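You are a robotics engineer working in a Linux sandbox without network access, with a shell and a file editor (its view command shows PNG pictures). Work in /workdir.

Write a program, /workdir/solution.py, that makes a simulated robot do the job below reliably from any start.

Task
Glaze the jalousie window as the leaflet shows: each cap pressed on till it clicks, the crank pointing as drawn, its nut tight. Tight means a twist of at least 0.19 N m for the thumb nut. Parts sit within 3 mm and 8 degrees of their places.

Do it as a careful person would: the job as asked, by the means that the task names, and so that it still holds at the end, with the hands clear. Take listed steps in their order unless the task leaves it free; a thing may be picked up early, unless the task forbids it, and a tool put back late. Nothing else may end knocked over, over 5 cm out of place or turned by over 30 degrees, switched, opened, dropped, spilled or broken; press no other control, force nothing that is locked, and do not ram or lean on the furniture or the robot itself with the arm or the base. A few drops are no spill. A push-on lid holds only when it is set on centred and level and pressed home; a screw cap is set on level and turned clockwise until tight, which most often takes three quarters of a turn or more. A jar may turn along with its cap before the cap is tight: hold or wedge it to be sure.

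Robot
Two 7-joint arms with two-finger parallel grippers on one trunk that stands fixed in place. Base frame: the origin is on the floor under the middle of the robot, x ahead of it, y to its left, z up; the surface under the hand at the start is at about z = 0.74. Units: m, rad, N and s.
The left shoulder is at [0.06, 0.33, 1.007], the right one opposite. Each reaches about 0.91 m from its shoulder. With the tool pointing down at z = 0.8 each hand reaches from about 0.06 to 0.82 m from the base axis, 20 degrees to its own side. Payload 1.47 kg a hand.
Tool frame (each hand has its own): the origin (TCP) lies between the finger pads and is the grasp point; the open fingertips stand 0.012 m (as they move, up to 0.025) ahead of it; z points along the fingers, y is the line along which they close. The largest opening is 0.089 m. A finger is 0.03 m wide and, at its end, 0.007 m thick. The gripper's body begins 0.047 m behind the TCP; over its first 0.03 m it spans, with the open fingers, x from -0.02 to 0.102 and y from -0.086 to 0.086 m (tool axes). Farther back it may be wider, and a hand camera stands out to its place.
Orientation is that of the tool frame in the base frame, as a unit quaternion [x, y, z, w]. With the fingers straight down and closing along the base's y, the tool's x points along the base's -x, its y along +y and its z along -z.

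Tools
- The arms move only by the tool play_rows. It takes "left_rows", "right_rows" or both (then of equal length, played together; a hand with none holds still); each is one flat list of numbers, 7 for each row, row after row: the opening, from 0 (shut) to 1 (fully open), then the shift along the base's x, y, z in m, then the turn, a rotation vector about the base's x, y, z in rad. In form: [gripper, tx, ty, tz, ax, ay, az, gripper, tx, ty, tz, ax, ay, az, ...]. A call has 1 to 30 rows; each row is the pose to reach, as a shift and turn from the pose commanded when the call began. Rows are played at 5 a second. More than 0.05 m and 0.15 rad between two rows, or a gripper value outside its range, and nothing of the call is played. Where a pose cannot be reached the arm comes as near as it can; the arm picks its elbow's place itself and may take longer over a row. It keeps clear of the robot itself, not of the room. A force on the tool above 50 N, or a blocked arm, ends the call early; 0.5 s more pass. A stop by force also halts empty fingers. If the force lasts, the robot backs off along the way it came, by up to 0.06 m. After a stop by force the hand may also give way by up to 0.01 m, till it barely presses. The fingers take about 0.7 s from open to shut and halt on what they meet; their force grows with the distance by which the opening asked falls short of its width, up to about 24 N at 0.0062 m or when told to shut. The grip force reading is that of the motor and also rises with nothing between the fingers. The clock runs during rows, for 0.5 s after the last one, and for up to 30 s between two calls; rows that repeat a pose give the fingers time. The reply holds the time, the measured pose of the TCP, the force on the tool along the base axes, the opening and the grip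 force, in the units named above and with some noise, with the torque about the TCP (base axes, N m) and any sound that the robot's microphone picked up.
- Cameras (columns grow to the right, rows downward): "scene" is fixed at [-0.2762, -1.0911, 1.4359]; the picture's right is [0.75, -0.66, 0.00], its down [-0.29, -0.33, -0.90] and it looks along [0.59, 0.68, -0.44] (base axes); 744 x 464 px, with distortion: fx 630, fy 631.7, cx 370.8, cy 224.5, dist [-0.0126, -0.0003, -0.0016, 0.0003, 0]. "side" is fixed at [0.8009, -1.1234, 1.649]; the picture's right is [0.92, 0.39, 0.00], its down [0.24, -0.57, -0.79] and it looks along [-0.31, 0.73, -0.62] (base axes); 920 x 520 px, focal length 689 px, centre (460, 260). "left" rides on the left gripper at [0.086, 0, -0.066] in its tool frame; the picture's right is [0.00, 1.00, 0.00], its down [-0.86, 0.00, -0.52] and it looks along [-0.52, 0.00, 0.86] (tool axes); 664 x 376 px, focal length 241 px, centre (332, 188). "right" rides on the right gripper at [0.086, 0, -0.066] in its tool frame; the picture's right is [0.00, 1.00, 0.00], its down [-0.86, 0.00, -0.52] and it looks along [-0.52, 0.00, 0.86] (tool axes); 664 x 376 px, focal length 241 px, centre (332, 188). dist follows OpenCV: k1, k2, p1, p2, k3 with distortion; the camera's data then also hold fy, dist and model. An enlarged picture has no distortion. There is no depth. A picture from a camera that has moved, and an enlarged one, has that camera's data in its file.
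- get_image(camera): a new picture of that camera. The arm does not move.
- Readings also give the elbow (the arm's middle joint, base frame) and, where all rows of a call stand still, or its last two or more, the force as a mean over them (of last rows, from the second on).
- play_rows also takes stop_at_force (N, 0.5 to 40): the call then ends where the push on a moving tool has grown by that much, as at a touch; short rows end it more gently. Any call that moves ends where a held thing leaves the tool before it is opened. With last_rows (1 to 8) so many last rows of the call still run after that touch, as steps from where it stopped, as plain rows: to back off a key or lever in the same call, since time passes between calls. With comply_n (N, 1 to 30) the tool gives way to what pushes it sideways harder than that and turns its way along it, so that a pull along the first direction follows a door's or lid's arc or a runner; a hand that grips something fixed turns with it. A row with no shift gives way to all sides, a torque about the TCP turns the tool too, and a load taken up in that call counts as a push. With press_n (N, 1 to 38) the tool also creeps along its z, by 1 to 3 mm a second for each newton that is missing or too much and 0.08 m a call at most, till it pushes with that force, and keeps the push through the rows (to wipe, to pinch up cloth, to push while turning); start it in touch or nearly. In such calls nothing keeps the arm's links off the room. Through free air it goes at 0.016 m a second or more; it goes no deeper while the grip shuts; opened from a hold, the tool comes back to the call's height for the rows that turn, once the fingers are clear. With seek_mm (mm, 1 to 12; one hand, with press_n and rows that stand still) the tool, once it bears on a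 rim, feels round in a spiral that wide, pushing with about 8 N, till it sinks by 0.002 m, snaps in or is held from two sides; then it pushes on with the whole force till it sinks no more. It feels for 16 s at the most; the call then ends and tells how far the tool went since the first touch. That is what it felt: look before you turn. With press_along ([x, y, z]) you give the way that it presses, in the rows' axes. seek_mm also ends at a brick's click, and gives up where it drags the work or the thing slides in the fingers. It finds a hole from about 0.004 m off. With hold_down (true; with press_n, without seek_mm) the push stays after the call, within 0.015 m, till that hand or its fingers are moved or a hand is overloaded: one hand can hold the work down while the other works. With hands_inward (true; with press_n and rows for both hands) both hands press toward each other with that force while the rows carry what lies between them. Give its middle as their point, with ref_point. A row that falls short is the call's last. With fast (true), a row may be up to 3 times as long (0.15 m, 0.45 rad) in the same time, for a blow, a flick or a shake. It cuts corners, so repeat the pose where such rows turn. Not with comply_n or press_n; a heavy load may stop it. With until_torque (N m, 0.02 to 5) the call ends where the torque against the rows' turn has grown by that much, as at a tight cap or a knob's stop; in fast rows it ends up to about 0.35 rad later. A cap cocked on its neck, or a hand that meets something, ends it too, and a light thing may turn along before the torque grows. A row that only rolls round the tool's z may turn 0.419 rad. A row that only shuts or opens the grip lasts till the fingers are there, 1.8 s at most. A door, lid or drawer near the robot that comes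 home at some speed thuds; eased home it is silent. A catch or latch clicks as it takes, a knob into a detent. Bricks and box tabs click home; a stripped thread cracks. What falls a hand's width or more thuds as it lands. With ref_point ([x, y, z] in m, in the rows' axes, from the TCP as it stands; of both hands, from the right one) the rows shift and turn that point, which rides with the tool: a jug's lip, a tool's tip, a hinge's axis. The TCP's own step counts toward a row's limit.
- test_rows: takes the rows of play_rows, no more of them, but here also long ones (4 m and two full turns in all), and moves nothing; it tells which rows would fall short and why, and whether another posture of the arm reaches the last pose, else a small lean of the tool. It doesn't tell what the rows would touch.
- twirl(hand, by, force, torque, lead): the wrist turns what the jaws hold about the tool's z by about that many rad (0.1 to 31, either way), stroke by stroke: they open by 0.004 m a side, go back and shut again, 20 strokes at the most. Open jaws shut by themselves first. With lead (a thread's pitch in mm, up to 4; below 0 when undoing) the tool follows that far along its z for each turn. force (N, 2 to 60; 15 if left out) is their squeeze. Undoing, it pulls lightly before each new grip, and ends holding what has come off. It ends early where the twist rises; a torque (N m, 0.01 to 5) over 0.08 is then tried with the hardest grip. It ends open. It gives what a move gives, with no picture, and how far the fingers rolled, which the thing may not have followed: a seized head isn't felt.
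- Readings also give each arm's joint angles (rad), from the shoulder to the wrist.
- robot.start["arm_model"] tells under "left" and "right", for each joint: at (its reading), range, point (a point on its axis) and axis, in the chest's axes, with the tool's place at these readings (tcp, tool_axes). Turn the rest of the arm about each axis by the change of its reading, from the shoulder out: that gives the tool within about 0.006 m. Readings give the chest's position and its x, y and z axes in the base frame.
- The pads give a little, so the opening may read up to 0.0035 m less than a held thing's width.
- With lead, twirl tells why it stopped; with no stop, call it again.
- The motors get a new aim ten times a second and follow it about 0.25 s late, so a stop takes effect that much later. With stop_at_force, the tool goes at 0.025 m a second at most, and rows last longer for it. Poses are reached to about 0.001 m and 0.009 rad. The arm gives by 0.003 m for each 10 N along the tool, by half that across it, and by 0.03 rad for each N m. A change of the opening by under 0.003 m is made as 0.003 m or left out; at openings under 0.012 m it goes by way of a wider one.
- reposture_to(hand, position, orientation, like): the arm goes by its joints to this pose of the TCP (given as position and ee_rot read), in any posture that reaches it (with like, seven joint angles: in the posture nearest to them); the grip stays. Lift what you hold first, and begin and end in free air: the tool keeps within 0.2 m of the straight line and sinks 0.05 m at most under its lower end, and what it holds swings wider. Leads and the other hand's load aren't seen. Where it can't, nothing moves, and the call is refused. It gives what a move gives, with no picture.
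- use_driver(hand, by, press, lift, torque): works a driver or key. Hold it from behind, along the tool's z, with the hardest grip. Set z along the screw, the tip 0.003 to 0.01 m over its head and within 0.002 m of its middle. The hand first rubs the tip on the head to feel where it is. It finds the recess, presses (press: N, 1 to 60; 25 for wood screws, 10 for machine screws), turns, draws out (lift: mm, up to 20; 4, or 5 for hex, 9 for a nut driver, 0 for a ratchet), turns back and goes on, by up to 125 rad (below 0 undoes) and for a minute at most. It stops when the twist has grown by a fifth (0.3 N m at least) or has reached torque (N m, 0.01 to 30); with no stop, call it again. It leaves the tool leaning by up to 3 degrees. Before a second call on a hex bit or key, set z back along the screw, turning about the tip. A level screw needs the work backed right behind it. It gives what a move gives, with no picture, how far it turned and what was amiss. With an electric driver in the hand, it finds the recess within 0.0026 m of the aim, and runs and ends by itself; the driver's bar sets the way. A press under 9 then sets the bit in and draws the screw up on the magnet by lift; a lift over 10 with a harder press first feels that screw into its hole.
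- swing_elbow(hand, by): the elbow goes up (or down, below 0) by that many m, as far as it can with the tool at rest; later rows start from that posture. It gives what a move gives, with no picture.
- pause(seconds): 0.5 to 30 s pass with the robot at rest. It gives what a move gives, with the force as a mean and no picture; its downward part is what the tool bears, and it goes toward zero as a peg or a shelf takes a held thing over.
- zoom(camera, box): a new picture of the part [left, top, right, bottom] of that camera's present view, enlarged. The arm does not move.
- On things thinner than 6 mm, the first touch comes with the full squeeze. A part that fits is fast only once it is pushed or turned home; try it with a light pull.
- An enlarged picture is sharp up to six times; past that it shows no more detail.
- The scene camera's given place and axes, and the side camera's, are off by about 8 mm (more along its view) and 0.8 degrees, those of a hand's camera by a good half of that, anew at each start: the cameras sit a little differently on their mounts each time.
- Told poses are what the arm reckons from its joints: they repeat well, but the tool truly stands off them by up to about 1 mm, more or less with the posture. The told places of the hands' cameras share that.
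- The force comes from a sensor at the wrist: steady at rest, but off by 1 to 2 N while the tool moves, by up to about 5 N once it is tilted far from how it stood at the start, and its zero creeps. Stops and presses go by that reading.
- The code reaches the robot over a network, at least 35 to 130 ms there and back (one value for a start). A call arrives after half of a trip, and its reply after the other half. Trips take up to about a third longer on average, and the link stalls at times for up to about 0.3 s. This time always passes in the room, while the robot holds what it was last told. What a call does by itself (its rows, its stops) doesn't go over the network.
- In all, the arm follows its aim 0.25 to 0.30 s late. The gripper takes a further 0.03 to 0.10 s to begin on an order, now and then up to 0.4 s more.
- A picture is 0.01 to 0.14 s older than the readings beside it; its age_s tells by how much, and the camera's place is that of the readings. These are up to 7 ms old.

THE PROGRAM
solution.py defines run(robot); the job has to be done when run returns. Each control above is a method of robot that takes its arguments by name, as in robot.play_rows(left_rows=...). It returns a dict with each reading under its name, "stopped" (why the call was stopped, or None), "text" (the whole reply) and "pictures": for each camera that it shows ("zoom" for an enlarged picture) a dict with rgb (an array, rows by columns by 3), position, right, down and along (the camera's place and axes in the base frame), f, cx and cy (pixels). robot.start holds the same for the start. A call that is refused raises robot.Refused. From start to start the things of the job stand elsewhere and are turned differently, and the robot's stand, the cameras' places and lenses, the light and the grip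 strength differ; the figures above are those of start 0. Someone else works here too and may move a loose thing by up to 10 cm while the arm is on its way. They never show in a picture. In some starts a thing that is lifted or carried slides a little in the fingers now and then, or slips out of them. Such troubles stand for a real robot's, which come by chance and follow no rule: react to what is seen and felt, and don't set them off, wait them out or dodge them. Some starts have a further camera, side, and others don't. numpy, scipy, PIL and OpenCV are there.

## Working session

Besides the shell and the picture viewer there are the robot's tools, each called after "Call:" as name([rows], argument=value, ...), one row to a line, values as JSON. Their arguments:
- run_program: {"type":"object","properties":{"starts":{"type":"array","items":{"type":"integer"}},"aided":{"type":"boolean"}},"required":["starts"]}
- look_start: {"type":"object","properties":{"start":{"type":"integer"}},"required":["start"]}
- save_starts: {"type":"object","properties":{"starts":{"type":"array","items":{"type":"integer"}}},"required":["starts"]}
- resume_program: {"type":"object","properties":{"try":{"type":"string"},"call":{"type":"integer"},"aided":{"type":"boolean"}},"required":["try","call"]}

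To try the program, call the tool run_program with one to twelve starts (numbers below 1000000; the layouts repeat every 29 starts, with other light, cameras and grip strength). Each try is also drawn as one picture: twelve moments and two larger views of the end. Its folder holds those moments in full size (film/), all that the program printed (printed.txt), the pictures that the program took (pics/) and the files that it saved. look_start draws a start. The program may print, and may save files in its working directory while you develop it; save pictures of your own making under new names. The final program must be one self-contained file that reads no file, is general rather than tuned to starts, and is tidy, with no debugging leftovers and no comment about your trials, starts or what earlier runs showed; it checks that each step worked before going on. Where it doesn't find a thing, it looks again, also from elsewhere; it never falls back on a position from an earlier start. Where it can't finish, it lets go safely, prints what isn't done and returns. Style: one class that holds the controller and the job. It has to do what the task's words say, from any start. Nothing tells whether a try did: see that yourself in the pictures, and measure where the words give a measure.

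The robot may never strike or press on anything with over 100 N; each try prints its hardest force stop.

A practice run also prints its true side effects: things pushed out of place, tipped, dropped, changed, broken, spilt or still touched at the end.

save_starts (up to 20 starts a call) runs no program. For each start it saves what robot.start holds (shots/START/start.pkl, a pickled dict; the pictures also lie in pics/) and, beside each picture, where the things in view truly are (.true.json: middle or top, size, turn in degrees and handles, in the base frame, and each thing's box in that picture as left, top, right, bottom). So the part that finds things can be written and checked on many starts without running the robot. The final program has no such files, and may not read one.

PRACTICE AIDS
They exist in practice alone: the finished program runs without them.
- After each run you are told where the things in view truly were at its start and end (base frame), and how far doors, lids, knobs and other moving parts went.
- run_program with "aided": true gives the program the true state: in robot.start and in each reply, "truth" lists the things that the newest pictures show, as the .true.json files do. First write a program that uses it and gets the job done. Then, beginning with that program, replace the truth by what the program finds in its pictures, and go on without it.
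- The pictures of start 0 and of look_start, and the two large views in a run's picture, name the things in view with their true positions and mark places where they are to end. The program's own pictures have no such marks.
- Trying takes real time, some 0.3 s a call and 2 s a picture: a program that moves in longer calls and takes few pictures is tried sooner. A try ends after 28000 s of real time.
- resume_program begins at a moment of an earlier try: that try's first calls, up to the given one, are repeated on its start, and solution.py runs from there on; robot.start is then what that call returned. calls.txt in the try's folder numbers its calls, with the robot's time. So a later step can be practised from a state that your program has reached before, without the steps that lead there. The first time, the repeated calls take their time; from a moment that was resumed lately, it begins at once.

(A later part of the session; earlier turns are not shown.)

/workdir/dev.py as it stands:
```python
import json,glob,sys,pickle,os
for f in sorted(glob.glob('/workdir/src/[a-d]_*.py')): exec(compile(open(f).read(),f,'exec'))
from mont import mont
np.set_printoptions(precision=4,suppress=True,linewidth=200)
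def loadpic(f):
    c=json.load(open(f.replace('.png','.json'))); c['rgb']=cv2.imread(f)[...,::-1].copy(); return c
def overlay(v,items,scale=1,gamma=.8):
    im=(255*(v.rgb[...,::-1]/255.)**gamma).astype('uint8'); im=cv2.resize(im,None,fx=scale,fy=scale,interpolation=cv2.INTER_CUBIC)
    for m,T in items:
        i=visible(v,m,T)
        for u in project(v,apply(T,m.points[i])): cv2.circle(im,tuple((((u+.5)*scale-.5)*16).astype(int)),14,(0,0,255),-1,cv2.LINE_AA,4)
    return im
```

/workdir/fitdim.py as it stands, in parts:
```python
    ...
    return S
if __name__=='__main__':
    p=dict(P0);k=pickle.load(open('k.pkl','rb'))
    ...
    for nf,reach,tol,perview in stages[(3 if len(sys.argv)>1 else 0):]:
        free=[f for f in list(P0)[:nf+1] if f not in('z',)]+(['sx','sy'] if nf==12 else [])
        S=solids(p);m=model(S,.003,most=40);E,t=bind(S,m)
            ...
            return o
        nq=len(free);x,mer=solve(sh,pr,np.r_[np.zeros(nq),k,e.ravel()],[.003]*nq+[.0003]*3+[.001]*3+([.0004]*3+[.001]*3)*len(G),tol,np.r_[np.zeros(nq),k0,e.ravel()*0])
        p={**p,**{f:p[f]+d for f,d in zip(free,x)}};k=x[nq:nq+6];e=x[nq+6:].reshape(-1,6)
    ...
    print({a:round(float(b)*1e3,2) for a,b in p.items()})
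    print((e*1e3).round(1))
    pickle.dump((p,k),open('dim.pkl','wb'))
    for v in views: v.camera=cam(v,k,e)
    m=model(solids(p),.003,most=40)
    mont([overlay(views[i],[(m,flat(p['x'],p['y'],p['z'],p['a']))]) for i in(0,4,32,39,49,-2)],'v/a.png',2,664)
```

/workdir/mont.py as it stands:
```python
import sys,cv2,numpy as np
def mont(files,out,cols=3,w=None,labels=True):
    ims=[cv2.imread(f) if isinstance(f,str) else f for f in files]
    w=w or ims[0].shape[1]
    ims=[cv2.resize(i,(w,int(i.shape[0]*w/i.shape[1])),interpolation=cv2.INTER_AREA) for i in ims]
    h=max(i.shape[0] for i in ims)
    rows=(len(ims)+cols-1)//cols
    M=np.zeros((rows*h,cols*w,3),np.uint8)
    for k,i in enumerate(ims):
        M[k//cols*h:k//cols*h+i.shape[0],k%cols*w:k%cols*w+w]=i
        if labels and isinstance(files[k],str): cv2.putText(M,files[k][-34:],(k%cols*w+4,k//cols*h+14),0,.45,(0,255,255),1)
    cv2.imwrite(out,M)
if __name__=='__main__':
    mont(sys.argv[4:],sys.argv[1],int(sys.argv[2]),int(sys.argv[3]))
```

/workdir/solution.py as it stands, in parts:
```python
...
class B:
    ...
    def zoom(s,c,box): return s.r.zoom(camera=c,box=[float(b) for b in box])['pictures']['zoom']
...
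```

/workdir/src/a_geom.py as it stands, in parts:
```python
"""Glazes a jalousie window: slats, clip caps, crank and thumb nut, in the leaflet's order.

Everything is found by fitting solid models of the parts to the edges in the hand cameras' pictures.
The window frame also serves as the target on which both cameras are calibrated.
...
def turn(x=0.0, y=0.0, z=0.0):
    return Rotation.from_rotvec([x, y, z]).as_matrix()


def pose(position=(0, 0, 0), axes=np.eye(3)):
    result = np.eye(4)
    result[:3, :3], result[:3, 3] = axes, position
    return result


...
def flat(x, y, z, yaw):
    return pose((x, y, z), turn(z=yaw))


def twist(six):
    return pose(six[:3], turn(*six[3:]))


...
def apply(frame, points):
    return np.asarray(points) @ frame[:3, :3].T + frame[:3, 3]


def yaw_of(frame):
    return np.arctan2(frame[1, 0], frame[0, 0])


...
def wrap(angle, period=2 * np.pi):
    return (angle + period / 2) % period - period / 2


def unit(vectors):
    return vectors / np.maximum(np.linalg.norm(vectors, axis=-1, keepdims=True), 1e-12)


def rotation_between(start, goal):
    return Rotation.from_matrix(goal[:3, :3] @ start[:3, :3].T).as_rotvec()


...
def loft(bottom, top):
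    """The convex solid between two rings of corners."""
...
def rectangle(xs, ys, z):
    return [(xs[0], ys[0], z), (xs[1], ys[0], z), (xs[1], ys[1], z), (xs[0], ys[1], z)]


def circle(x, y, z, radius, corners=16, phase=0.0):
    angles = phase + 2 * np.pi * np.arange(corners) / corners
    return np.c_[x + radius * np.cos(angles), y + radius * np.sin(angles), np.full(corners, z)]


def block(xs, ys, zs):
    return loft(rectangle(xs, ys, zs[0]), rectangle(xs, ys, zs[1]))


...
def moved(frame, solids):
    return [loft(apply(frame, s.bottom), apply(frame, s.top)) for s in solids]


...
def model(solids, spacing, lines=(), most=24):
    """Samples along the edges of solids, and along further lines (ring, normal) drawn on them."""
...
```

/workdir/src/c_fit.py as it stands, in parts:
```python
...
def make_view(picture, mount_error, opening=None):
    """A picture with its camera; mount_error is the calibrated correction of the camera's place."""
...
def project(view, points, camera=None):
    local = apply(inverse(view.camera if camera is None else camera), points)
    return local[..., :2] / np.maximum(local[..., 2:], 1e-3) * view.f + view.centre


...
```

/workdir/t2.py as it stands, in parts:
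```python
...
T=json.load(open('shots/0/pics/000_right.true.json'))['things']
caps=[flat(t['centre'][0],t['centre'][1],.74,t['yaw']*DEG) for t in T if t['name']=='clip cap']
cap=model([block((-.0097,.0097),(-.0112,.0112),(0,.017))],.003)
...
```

View /workdir/v/a.png

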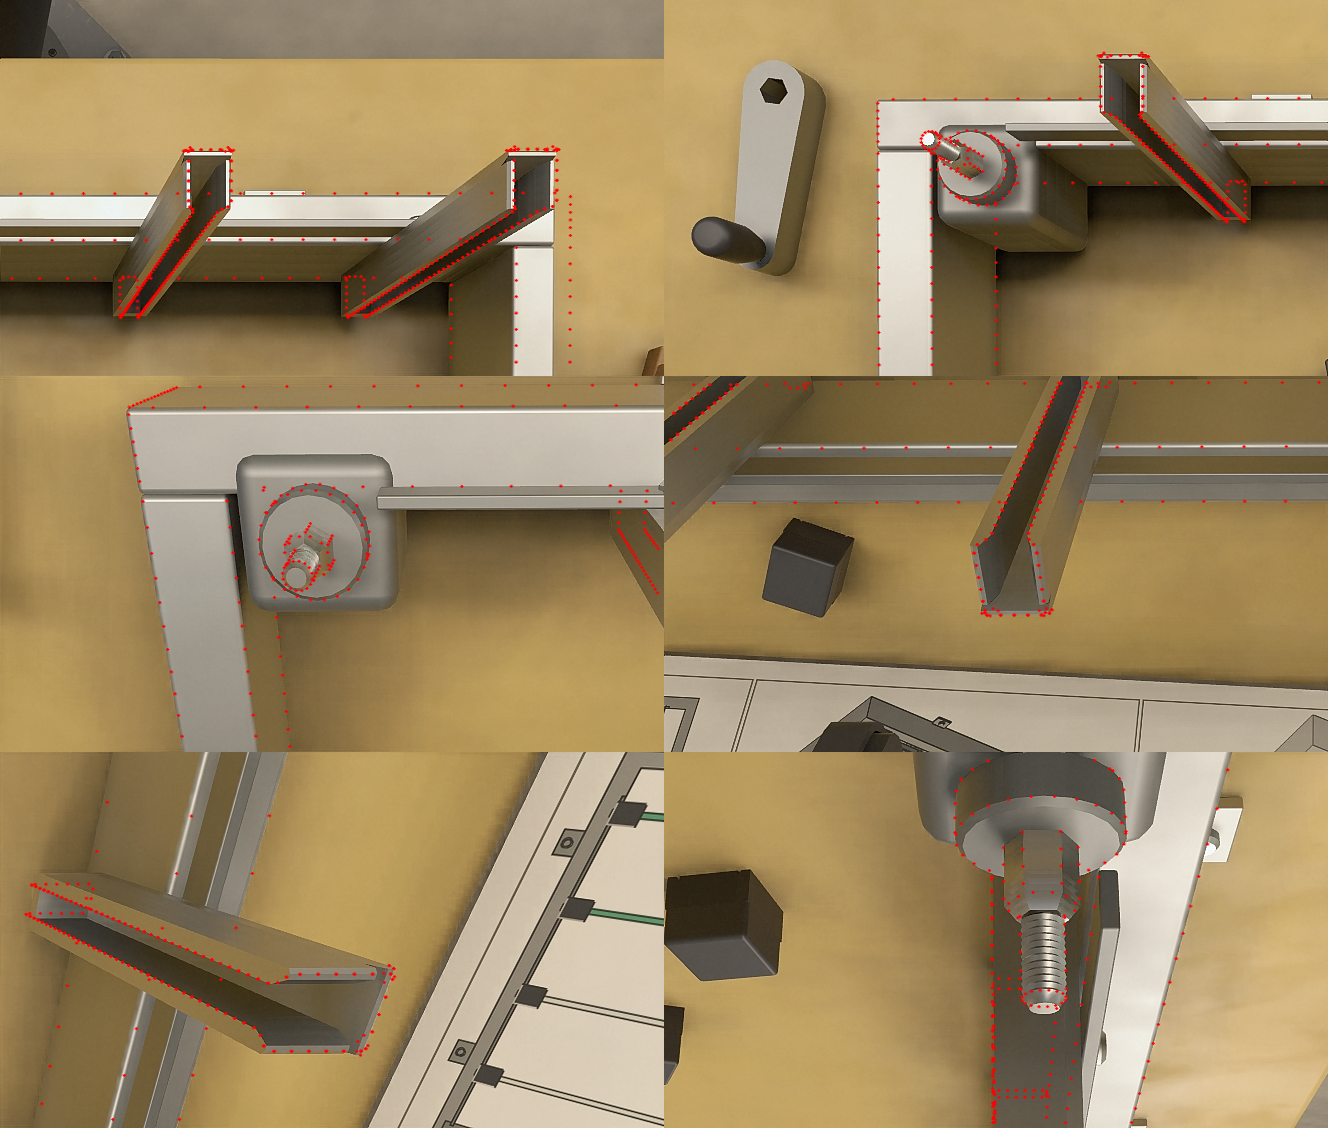

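```bash
cd /workdir; python3 - <<'E'
s=open('/workdir/fitdim.py').read()
a=s.index('P0=');b=s.index("if __name__")
s=s[:a]+'''P0=dict(x=.4655,y=-.0045,a=-.0008,z=.74,W=.132,L=.220,H=.0445,cy=-.1023,cs=.089,cz=.1218,sx=-.1052,sy=-.1804,sz=.0803,bw=.016,ew=.020,ew2=.015,bi=.1108,bo=.1135,bi1=.1122,bo1=.1137,g=.0034,ow=.0062,g1=.0048,ow1=.0063,lh=.005,bz=.0003,bwid=.0063,cf=.0978,cb=.1112,c0=.006,sr=.003,hz=.063,hr=.0048,kz=.0547,kr=.012,k0=.0477,l0=.1142,l1=.1168,lz0=.049,lz1=.058)
def solids(p):
    q=Record(**p);S=[]
    S+=[block((-q.W+q.bw,q.W-q.bw),(-q.L,-q.L+q.ew),(0,q.H)),block((-q.W+q.bw,q.W-q.bw),(q.L,q.L-q.ew2),(0,q.H))]
    for s in(-1,1):
        S+=[block((s*q.W,s*(q.W-q.bw)),(-q.L,q.L),(0,q.H)),block((s*q.l0,s*q.l1),(-.167,.18),(q.lz0,q.lz1))]
        for k in range(4):
            y=q.cy+k*q.cs;zl=q.cz-q.lh
            S+=[block((s*q.bi,s*q.bo),(y-q.ow,y+q.ow),(q.c0,zl)),
                loft(rectangle((s*q.bi,s*q.bo),(y-q.bwid,y+q.bwid),zl),rectangle((s*q.bi1,s*q.bo1),(y-q.bwid,y+q.bwid),q.cz+q.bz))]
            for u in(-1,1):
                a=(y+u*q.g,y+u*q.ow);b=(y+u*q.g1,y+u*q.ow1)
                S+=[block((s*q.cf,s*q.bi),a,(q.c0,zl)),loft(rectangle((s*q.cf,s*q.bi),a,zl),rectangle((s*q.cf,s*q.cb),b,q.cz))]
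    S+=[rod(q.sx,q.sy,(q.hz,q.sz-.0015),q.sr),loft(circle(q.sx,q.sy,q.sz-.0015,q.sr),circle(q.sx,q.sy,q.sz,q.sr-.001)),rod(q.sx,q.sy,(q.kz,q.hz),q.hr,6),rod(q.sx,q.sy,(q.k0,q.kz),q.kr,24)]
    return S
'''+s[b:]
s=s.replace("+(['sx','sy'] if nf==12 else [])","")
a=s.index('    stages=');b=s.index("    for nf,")
s=s[:a]+"    stages=[(3,.003,[.0015,.001],0),(12,.002,[.001,.0005],0),(12,.002,[.0005,.0003],0),(99,.0012,[.0003,.0002],1),(99,.001,[.0002,.00015],1),(99,.001,[.00015],1)]\n"+s[b:]
s=s.replace("    print((e*1e3).round(1))\n","").replace("[.003]*nq","[.003]*min(nq,12)+[.0003]*max(0,nq-12)").replace("(0,4,32,39,49,-2)","(33,39,49,-2)")
open('/workdir/fitdim.py','w').write(s)
E
time python3 fitdim.py
```

```text
21
0.003 0.618 [-2.8752 -0.3098 -8.4586 -3.8134 -4.2397  3.9839]
0.002 0.488 [-2.8981 -0.3079 -8.3799 -3.8597 -4.1776  3.9125]
0.002 0.382 [-2.8645 -0.2621 -8.435  -3.819  -4.2924  3.6737]
0.0012 0.493 [-2.7775 -0.3347 -8.4294 -3.6202 -4.7094  3.53  ]
0.001 0.488 [-2.7506 -0.3491 -8.4464 -3.6017 -4.8032  3.3746]
0.001 0.492 [-2.7499 -0.3457 -8.4818 -3.6123 -4.8037  3.3438]
{'x': 465.53, 'y': -4.75, 'a': -0.82, 'z': 740.0, 'W': 131.98, 'L': 220.1, 'H': 44.26, 'cy': -102.09, 'cs': 89.13, 'cz': 121.61, 'sx': -105.1, 'sy': -180.11, 'sz': 80.78, 'bw': 16.33, 'ew': 19.7, 'ew2': 14.31, 'bi': 111.1, 'bo': 114.14, 'bi1': 112.59, 'bo1': 113.76, 'g': 3.45, 'ow': 6.54, 'g1': 4.97, 'ow1': 6.33, 'lh': 4.08, 'bz': -0.01, 'bwid': 6.56, 'cf': 98.07, 'cb': 111.15, 'c0': 6.01, 'sr': 3.01, 'hz': 63.05, 'hr': 5.22, 'kz': 55.14, 'kr': 12.01, 'k0': 48.14, 'l0': 113.64, 'l1': 116.53, 'lz0': 49.23, 'lz1': 58.05}
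real	0m15.159s
user	0m15.523s
sys	0m1.015s
```

View /workdir/v/a.png

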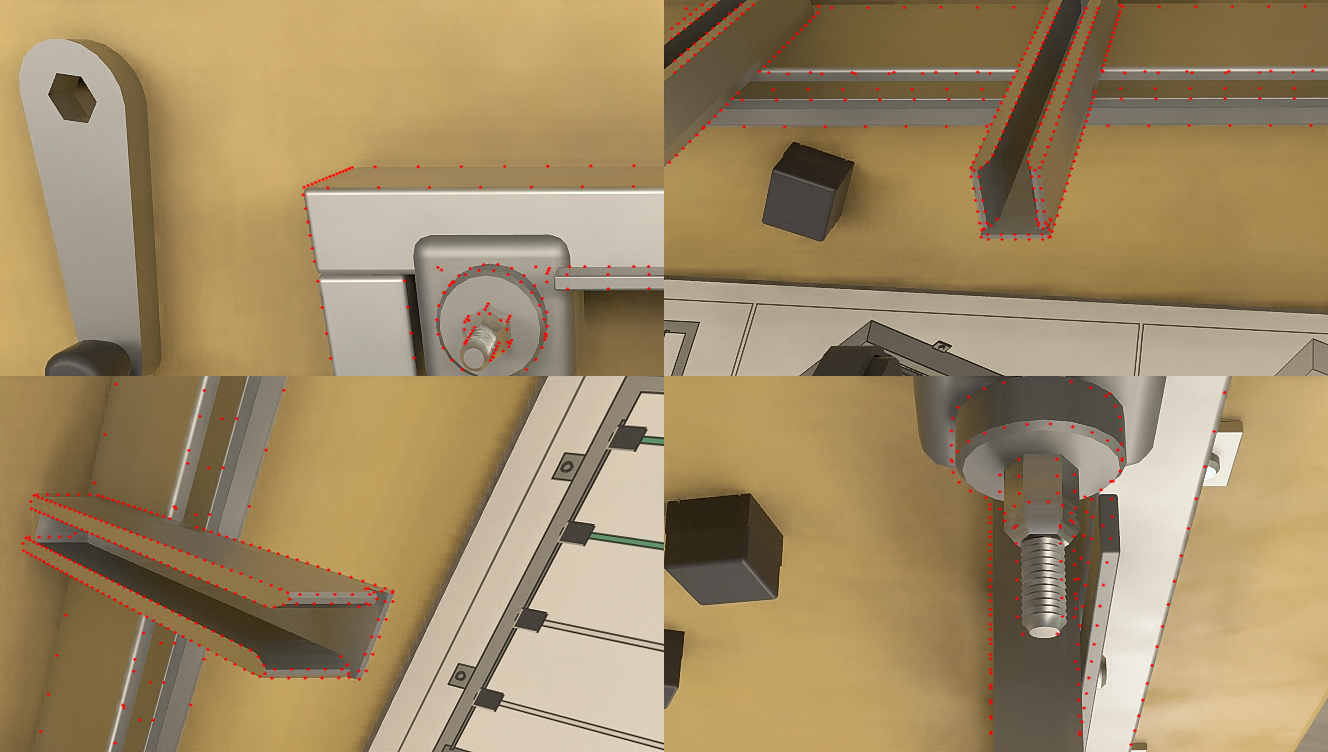

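```bash
cd /workdir; cat > truth.py <<'E'
import json,glob
def truth(s):
    T={}
    for f in glob.glob(f'/workdir/shots/{s}/pics/*.true.json'):
        for t in json.load(open(f))['things']: T[(t['name'],tuple(t['centre']))]=t
    return list(T.values())
E
cat > t3.py <<'E'
from dev import *
from truth import truth
import fitdim
p,_=pickle.load(open('dim.pkl','rb'))
m=model(fitdim.solids(p),.02)
ims=[]
for s in range(15):
    st=pickle.load(open(f'shots/{s}/start.pkl','rb'))
    vs=[make_view(st['pictures'][c],np.zeros(6)) for c in st['pictures']]
    # coarse: oriented gradient score
    X,Y,A=np.arange(.35,.8,.005),np.arange(-.25,.35,.005),np.arange(-25,25.1,1.5)*DEG
    sc=np.zeros((len(A),len(X),len(Y)),np.float32)
    for v in vs:
        gx,gy=np.meshgrid(np.arange(.1,1.05,.0025),np.arange(-.55,.65,.0025),indexing='ij')
        uv=project(v,np.stack([gx,gy,gx*0+.7845],-1)).astype(np.float32)
        o=cv2.remap(v.rgb,uv[...,0],uv[...,1],cv2.INTER_LINEAR,borderValue=(200,150,50)).astype(np.float32)
        grey=np.clip((o[...,2]/(o[...,0]+8)-.4)*4,0,1)*(o.max(2)>50)
        grey=cv2.GaussianBlur(grey,(0,0),1.5)
        for i,a in enumerate(A):
            tx,ty=np.meshgrid(np.arange(-100,101)*.0025,np.arange(-120,121)*.0025,indexing='ij');lx=tx*np.cos(a)+ty*np.sin(a);ly=-tx*np.sin(a)+ty*np.cos(a)
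            d=np.maximum(abs(lx)-.124,abs(ly)-.211);t=(abs(d)<.008)*1.;u=(abs(abs(d)-.022)<.008)*1.;t=(t/t.sum()-u/u.sum()).astype(np.float32)
            sc[i]+=cv2.matchTemplate(grey.astype(np.float32),t,cv2.TM_CCORR)[:2*len(X):2,:2*len(Y):2]
    i,j,k=np.unravel_index(sc.argmax(),sc.shape);F=flat(X[j],Y[k],.74,A[i]);print(s,X[j].round(3),Y[k].round(3),(A[i]/DEG).round(1),sc.max().round(2))
    im=np.full((400,620,3),255,np.uint8);px=lambda P:np.c_[(.75-P[:,1])*400,(1.1-P[:,0])*400].astype(np.int32)
    for so in moved(F,fitdim.solids(p)): cv2.polylines(im,[px(so.bottom)],True,(90,90,90))
    for t in truth(s):
        T=flat(*t['centre'],t['yaw']*DEG);a,b=t['size'][0]/2,t['size'][1]/2
        cv2.polylines(im,[px(apply(T,rectangle((-a,a),(-b,b),0)))],True,{'clip cap':(0,0,0),'thumb nut':(0,140,255),'window crank':(255,0,0)}.get(t['name'],(0,160,0)),2 if a<.05 and b<.05 else 1)
    for y in(.33,-.33): cv2.circle(im,tuple(px(np.array([[.06,y]]))[0]),int(.74*400),(200,200,255),1)
    cv2.putText(im,str(s),(5,25),0,.8,(0,0,255),2);ims.append(im[60:360])
mont(ims,'v/a.png',3,560)
E
python3 t3.py
```

```text
Traceback (most recent call last):
  File "/workdir/t3.py", line 22, in <module>
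    sc[i]+=cv2.matchTemplate(grey.astype(np.float32),t,cv2.TM_CCORR)[:2*len(X):2,:2*len(Y):2]
ValueError: operands could not be broadcast together with shapes (91,120) (90,120) (91,120) 
```

View /workdir/v/a.png

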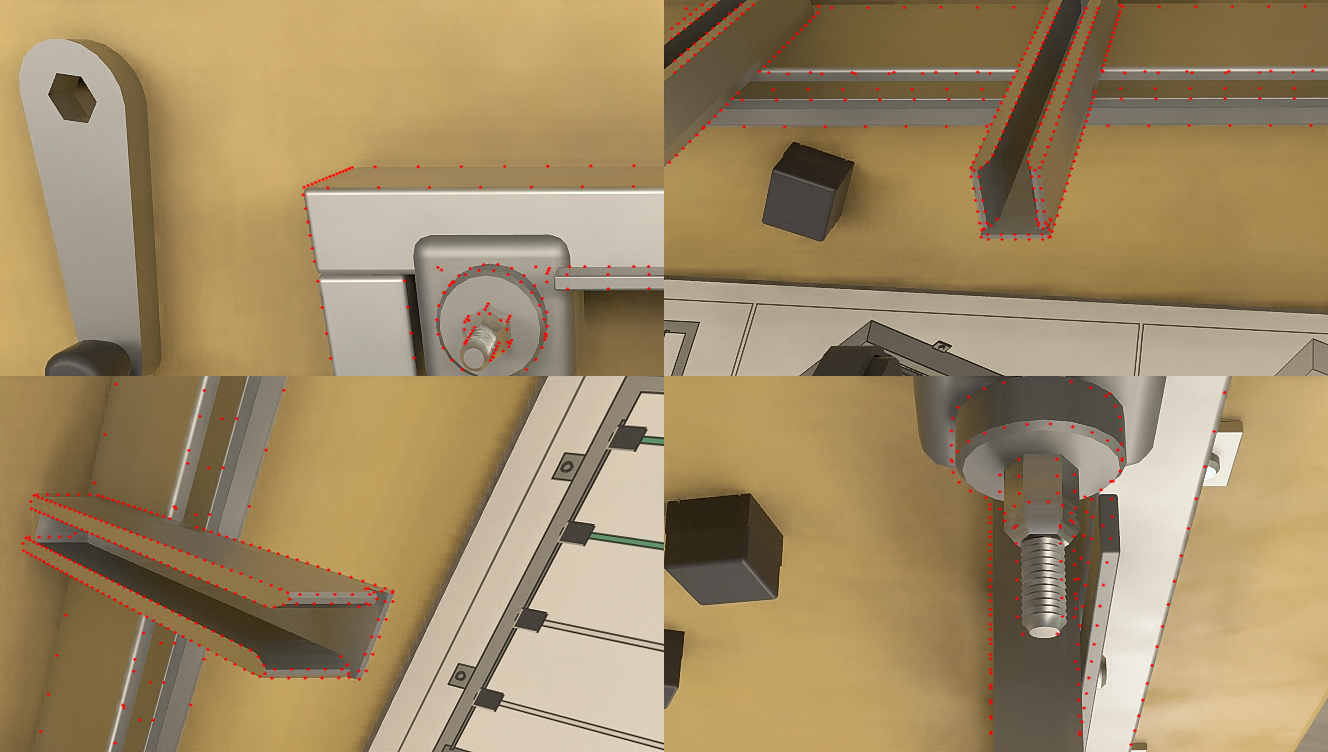

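```bash
cd /workdir; sed -i 's/np.arange(.35,.8,.005)/np.arange(.35,.79,.005)/' t3.py; rm v/a.png; python3 t3.py
```

```text
0 0.46 0.0 -1.0 1.15
1 0.41 0.155 0.5 1.06
2 0.465 0.195 -1.0 2.04
3 0.565 0.09 0.5 1.84
4 0.565 0.095 0.5 1.64
5 0.515 0.045 0.5 1.45
6 0.565 0.05 -1.0 1.42
7 0.47 0.0 -1.0 1.45
8 0.47 -0.005 0.5 1.75
9 0.565 -0.055 -1.0 1.36
10 0.565 -0.05 0.5 2.1
11 0.615 -0.06 0.5 1.37
12 0.515 0.245 0.5 2.27
13 0.625 -0.005 0.5 1.58
14 0.62 0.055 -1.0 1.2
```

View /workdir/v/a.png

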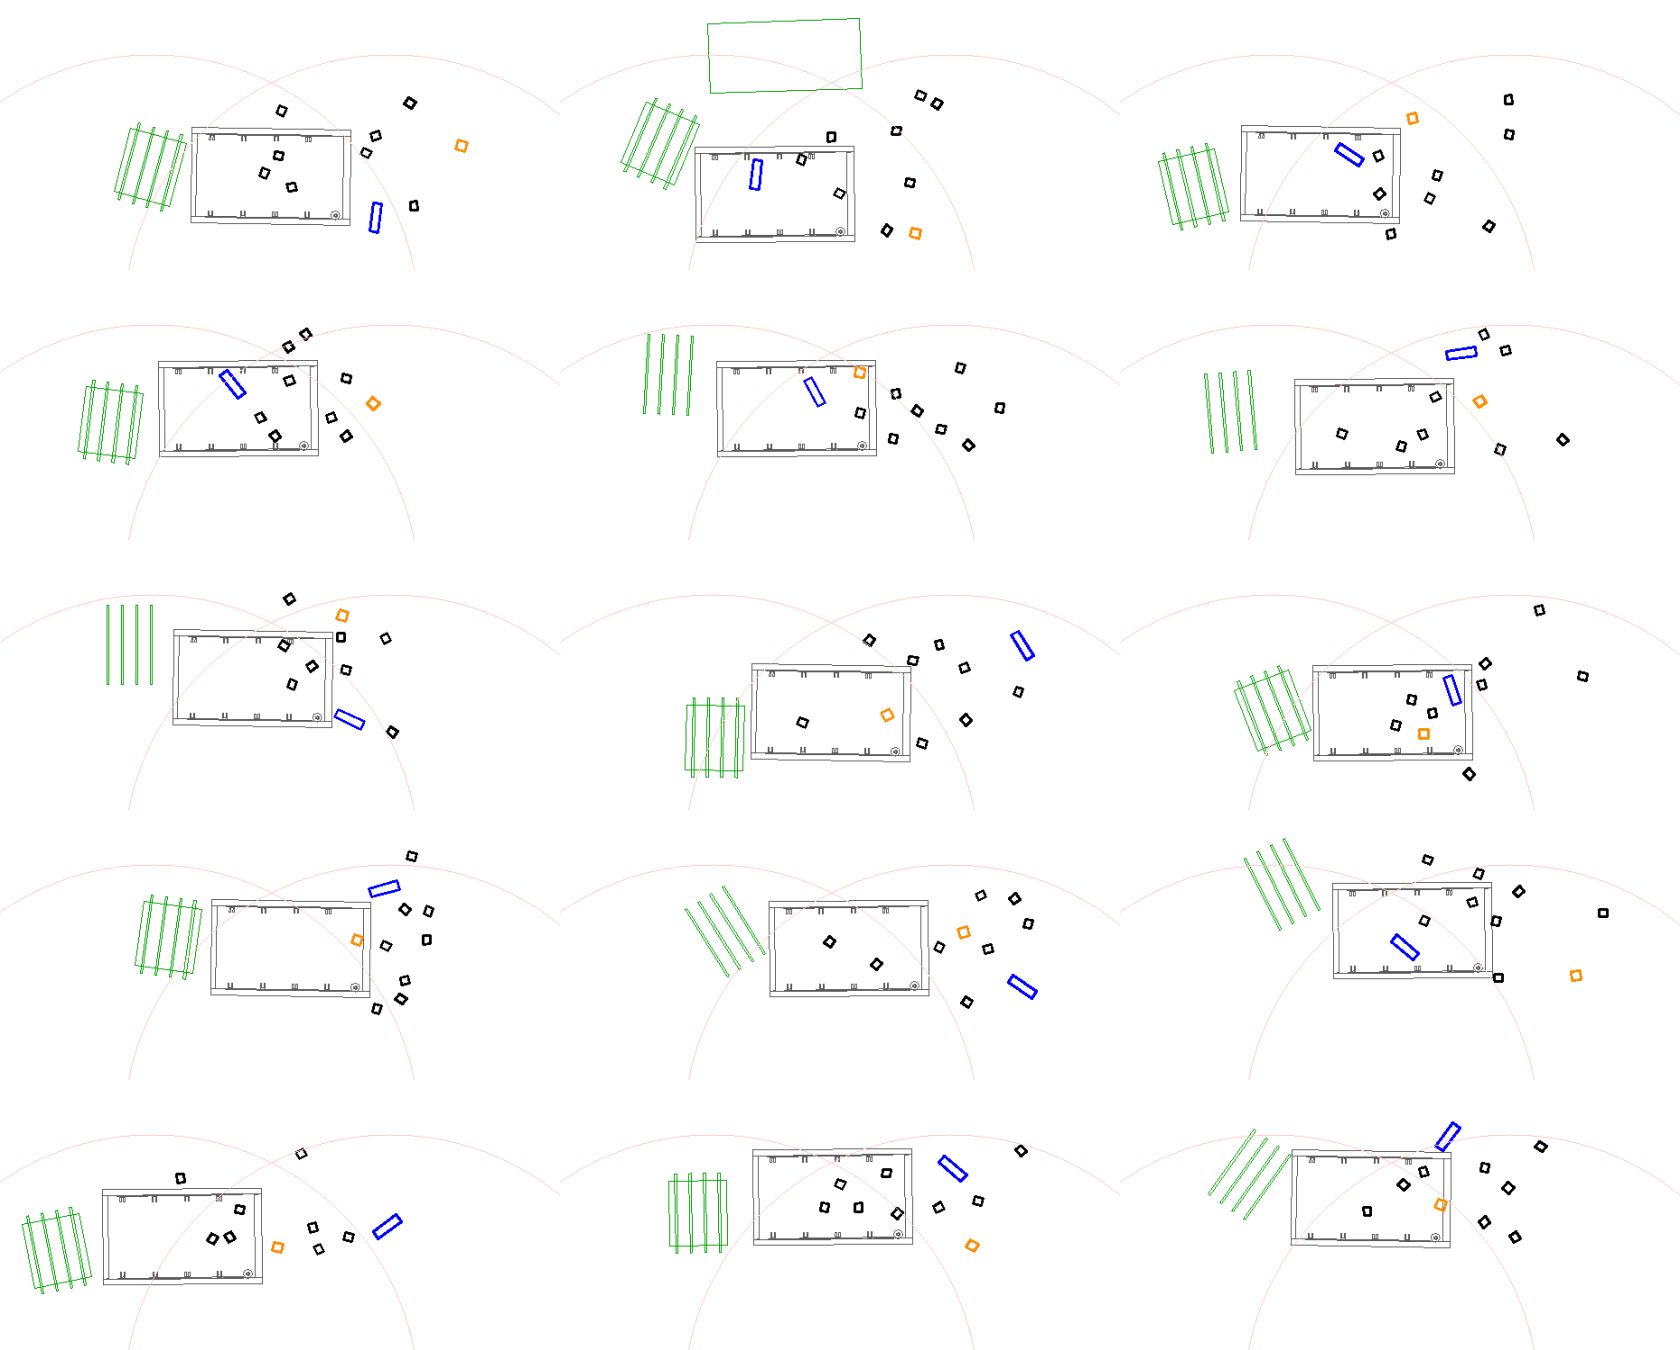

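```bash
cd /workdir; cat > src/b_parts.py <<'E'


# ---------------------------------------------------------------- the hand

FINGERS_DOWN = np.diag([-1.0, 1.0, -1.0])
CAMERA_MOUNT = pose((0.0864, 0.0, -0.0662), Rotation.from_matrix(
    [[0, -0.8562, -0.5167], [1, 0, 0], [0, -0.5167, 0.8562]]).as_matrix())
CAMERA_SLANT = 31.1 * DEG
WIDEST = 0.0889
SIDE = {"left": 1, "right": -1}
OTHER = {"left": "right", "right": "left"}
ARM_STRETCH = 0.640


def tip_of(opening):
    """How far the fingertips stand ahead of the TCP."""
    return 0.0115 + np.sqrt(0.055 ** 2 - (opening / 2 - 0.009) ** 2) - 0.042


def finger_solids(opening, grow=0.0):
    """Boxes round the fingers and their links, in the tool frame."""
    tip, face, solids = tip_of(opening), opening / 2, []
    for s in (-1, 1):
        for half, inner, outer, back, front in ((0.016, 0.0, 0.007, 0.041, 0.0), (0.008, 0.007, 0.014, 0.041, 0.009),
                                                (0.018, 0.003, 0.019, 0.054, 0.038)):
            solids.append(block((-half - grow, half + grow), (s * (face + inner - grow), s * (face + outer + grow)),
                                (tip - back - grow, tip - front + grow)))
        solids.append(loft(rectangle((-0.018 - grow, 0.018 + grow), (s * 0.012, s * 0.06), -0.076),
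                           rectangle((-0.018 - grow, 0.018 + grow), (s * (face + 0.003 - grow), s * (face + 0.02 + grow)),
                                     tip - 0.046)))
        solids.append(loft(rectangle((-0.009 - grow, 0.009 + grow), (s * (face + 0.005), s * (face + 0.036 + grow)), tip - 0.062),
                           rectangle((-0.009 - grow, 0.009 + grow), (s * (face + 0.005), s * (face + 0.017 + grow)), tip - 0.038)))
    return solids


def upright(heading, pitch=0.0):
    """Tool axes with the camera's side toward heading and the fingers pitched toward that side."""
    return turn(z=heading - np.pi) @ turn(y=pitch) @ FINGERS_DOWN


def lean_and_spin(axes):
    """Splits tool axes into a lean from the vertical (rotation vector) and a spin about the vertical."""
    swing = np.cross(-UP, axes[:, 2])
    lean = unit(swing) * np.arctan2(np.linalg.norm(swing), -axes[2, 2])
    return lean, yaw_of(turn(*-lean) @ axes @ FINGERS_DOWN)


# ---------------------------------------------------------------- the parts

FRAME_HALF = (0.132, 0.220)
SLOTS = 0.1653 - 0.0891 * np.arange(4)
CLIP_X, CLIP_TOP = 0.106, 0.1216
SPINDLE = np.array([-0.1051, -0.1801])
COLLAR_TOP, SPINDLE_TOP = 0.0551, 0.0808


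def clip_solids(side, y):
    """One U channel with its chamfered mouth."""
    lip, back, walls = CLIP_TOP - 0.004, (side * 0.111, side * 0.1141), (side * 0.098, side * 0.111)
    across = (y - 0.0065, y + 0.0065)
    solids = [block(back, across, (0.006, lip)),
              loft(rectangle(back, across, lip), rectangle((side * 0.1126, side * 0.1138), across, CLIP_TOP))]
    for s in (-1, 1):
        wall, rim = (y + s * 0.0035, y + s * 0.0065), (y + s * 0.005, y + s * 0.0063)
        solids += [block(walls, wall, (0.006, lip)), loft(rectangle(walls, wall, lip), rectangle(walls, rim, CLIP_TOP))]
    return solids


def bar_solids():
    solids = [block((-0.116, 0.116), (-0.220, -0.2003), (0, 0.0443)), block((-0.116, 0.116), (0.2055, 0.220), (0, 0.0443))]
    for s in (-1, 1):
        solids += [block((s * 0.116, s * 0.132), (-0.220, 0.220), (0, 0.0443)),
                   block((s * 0.1138, s * 0.1166), (-0.167, 0.180), (0.049, 0.058))]
    return solids


def spindle_solids():
    x, y = SPINDLE
    return [rod(x, y, (0.048, COLLAR_TOP), 0.012, 24), rod(x, y, (COLLAR_TOP, 0.063), 0.0052, 6),
            rod(x, y, (0.063, SPINDLE_TOP - 0.0015), 0.003),
            loft(circle(x, y, SPINDLE_TOP - 0.0015, 0.003), circle(x, y, SPINDLE_TOP, 0.002))]


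GEARBOX = block(SPINDLE[0] + np.array([-0.017, 0.017]), SPINDLE[1] + np.array([-0.017, 0.017]), (0, 0.048))
FRAME = model(bar_solids() + spindle_solids() + [s for side in (-1, 1) for y in SLOTS for s in clip_solids(side, y)],
              0.006, most=40)
E
cat > src/e_ctrl.py <<'E'


# ---------------------------------------------------------------- the controller and the job

class Trouble(Exception):
    """A step went wrong in a way that the step itself cannot mend."""


class Glazier:
    def __init__(self, robot):
        self.robot = robot
        self.reading = robot.start
        self.grip = {hand: 1.0 for hand in SIDE}
        self.mount_error = {hand: np.zeros(6) for hand in SIDE}
        chest = np.array(robot.start["chest position"])
        self.shoulder = {hand: chest + robot.start["arm_model"][hand]["point"][1] for hand in SIDE}
        self.table = 0.74

    # ------------------------------------------------------------ readings and moves

    def tool(self, hand):
        return pose(self.reading[hand + "_position"], Rotation.from_quat(self.reading[hand + "_ee_rot"]).as_matrix())

    def opening(self, hand):
        return self.reading[hand + "_grip_width"]

    def force(self, hand):
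        return np.array(self.reading[hand + "_force"])

    def wrist_roll(self, hand, tool):
        """Roughly what the last joint reads at this pose."""
        away = tool[:3, 3] - 0.2 * tool[:3, 2] - self.shoulder[hand]
        return wrap(SIDE[hand] * (lean_and_spin(tool[:3, :3])[1] - np.arctan2(away[1], away[0])) - np.pi)

    def stretch(self, hand, tool):
        """The least distance from the shoulder to the wrist at this pose."""
        away = tool[:3, 3] - 0.247 * tool[:3, 2] - self.shoulder[hand]
        along = away @ tool[:3, 2]
        return np.hypot(along, np.sqrt(away @ away - along ** 2) - 0.076)

    def rows_to(self, hand, goals, step=0.045):
        """The poses, one a row, that lead through goals without winding the wrist past its stop."""
        here, poses = self.tool(hand), []
        joint = self.reading[hand + "_joint angles"][6]
        roll = joint + wrap(self.wrist_roll(hand, here) - joint)
        for goal in goals:
            (lean0, spin0), (lean1, spin1) = lean_and_spin(here[:3, :3]), lean_and_spin(goal[:3, :3])
            spin = wrap(spin1 - spin0)
            goal_roll = roll + wrap(self.wrist_roll(hand, goal) - roll)
            if abs(spin) > 0.3:
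                goal_roll = self.wrist_roll(hand, goal)
                spin += 2 * np.pi * np.round((SIDE[hand] * (goal_roll - roll) - spin) / (2 * np.pi))
            way = goal[:3, 3] - here[:3, 3]
            count = 1 + int(max(np.linalg.norm(way) / step, (abs(spin) + np.linalg.norm(lean1 - lean0)) * 0.32 / step))
            for part in np.arange(1, count + 1) / count:
                poses.append(pose(here[:3, 3] + part * way, turn(*lean0 + part * (lean1 - lean0))
                                  @ turn(z=spin0 + part * spin) @ FINGERS_DOWN))
            here, roll = goal, goal_roll
        return poses

    def play(self, hand, poses, **options):
        """Plays up to 20 poses as rows from where the tool stands; returns why the call stopped, or None."""
        here = self.tool(hand)
        rows = [[self.grip[hand], *(p[:3, 3] - here[:3, 3]), *rotation_between(here, p)] for p in poses]
        self.reading = self.robot.play_rows(**{hand + "_rows": np.ravel(rows).tolist()}, **options)
        return self.reading["stopped"]

    def move(self, hand, *goals, step=0.045, **options):
        poses = self.rows_to(hand, goals, step)
        for first in range(0, len(poses), 20):
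            if self.play(hand, poses[first:first + 20], **options):
                break
        return self.reading["stopped"]

    def set_grip(self, hand, opening):
        self.grip[hand] = float(np.clip(opening / WIDEST, 0, 1))
        self.play(hand, [self.tool(hand)])

    # ------------------------------------------------------------ cameras

    def look(self, hand, points=None, least=1.0):
        """A picture of the hand's camera, enlarged round points if they are given."""
        box = [0, 0, 664, 376]
        if points is not None:
            camera = self.tool(hand) @ CAMERA_MOUNT @ twist(self.mount_error[hand])
            pixels = project(Record(camera=camera, f=241.4, centre=np.array([332, 188])), points)
            middle, size = (pixels.max(0) + pixels.min(0)) / 2, np.array([664, 376])
            half = size / 2 * np.clip((np.ptp(pixels, axis=0) / size).max(), 1 / 6, 1 / least)
            middle = np.clip(middle, half, size - half)
            box = [*(middle - half), *(middle + half)]
        if box[2] - box[0] > 640:
            picture = self.robot.get_image(camera=hand)["pictures"][hand]
        else:
            picture = self.robot.zoom(camera=hand, box=[round(float(b), 1) for b in box])["pictures"]["zoom"]
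        return make_view(picture, self.mount_error[hand], self.opening(hand))

    @staticmethod
    def camera_pose(eye, heading=0.0, slant=0.0):
        """The tool pose that puts the camera at eye, looking down and by slant away from heading."""
        axes = upright(heading, CAMERA_SLANT - slant)
        return pose(eye - axes @ CAMERA_MOUNT[:3, 3], axes)
E
cat > e1.py <<'E'
FR=dict(enumerate([(.46,0),(.41,.155),(.465,.195),(.565,.09),(.565,.095),(.515,.045),(.565,.05),(.47,0),(.47,-.005),(.565,-.055),(.565,-.05),(.615,-.06),(.515,.245),(.625,-.005),(.62,.055)]))
def run(robot):
    import os,time,pickle
    t0=time.time()
    n=int(os.getcwd().split('start')[-1])%29; fx,fy=FR[n]
    g=Glazier(robot); log=[]
    def shot(tag,h,*a):
        v=g.look(h,*a); log.append((tag,h,dict(rgb=v.rgb,told=v.told,f=v.f,centre=v.centre,opening=v.opening)))
    def mv(h,T):
        r=g.move(h,T); e=g.tool(h)[:3,3]-T[:3,3]
        if r or np.linalg.norm(e)>.002: print(h,r,(e*1e3).round(1),round(g.stretch(h,T),3),round(g.wrist_roll(h,T),2),g.reading[h+'_joint angles'])
    mv('left',g.camera_pose(np.array([.5,.48,1.2])));shot('wide','left')
    mv('right',g.camera_pose(np.array([.47,-.0,1.22])));shot('wide','right')
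    for h in SIDE:
        for w in ([WIDEST,.06,.035] if n<2 else [WIDEST]):
            if w<WIDEST: g.set_grip(h,w); robot.pause(seconds=.5)
            for s in(-1,1):
                shot('finger',h,apply(g.tool(h),[[a,s*(w/2+b),tip_of(w)+c] for a in(-.02,.02) for b in(-.004,.024) for c in(.004,-.055)]))
        if w<WIDEST: g.set_grip(h,WIDEST)
    mv('left',g.camera_pose(np.array([fx,fy+.38,1.12])));shot('holder','left')
    for X,Y in[(-.03,-.02),(0,-.42),(-.15,-.25),(.16,-.15)]:
        mv('right',g.camera_pose(np.array([fx+X,fy+Y,1.12])));shot('survey','right')
    pickle.dump(log,open('log.pkl','wb'))
    print(g.reading['t'],time.time()-t0)
E
cat src/[a-e]_*.py e1.py > solution.py
```

```text
(no output)
```

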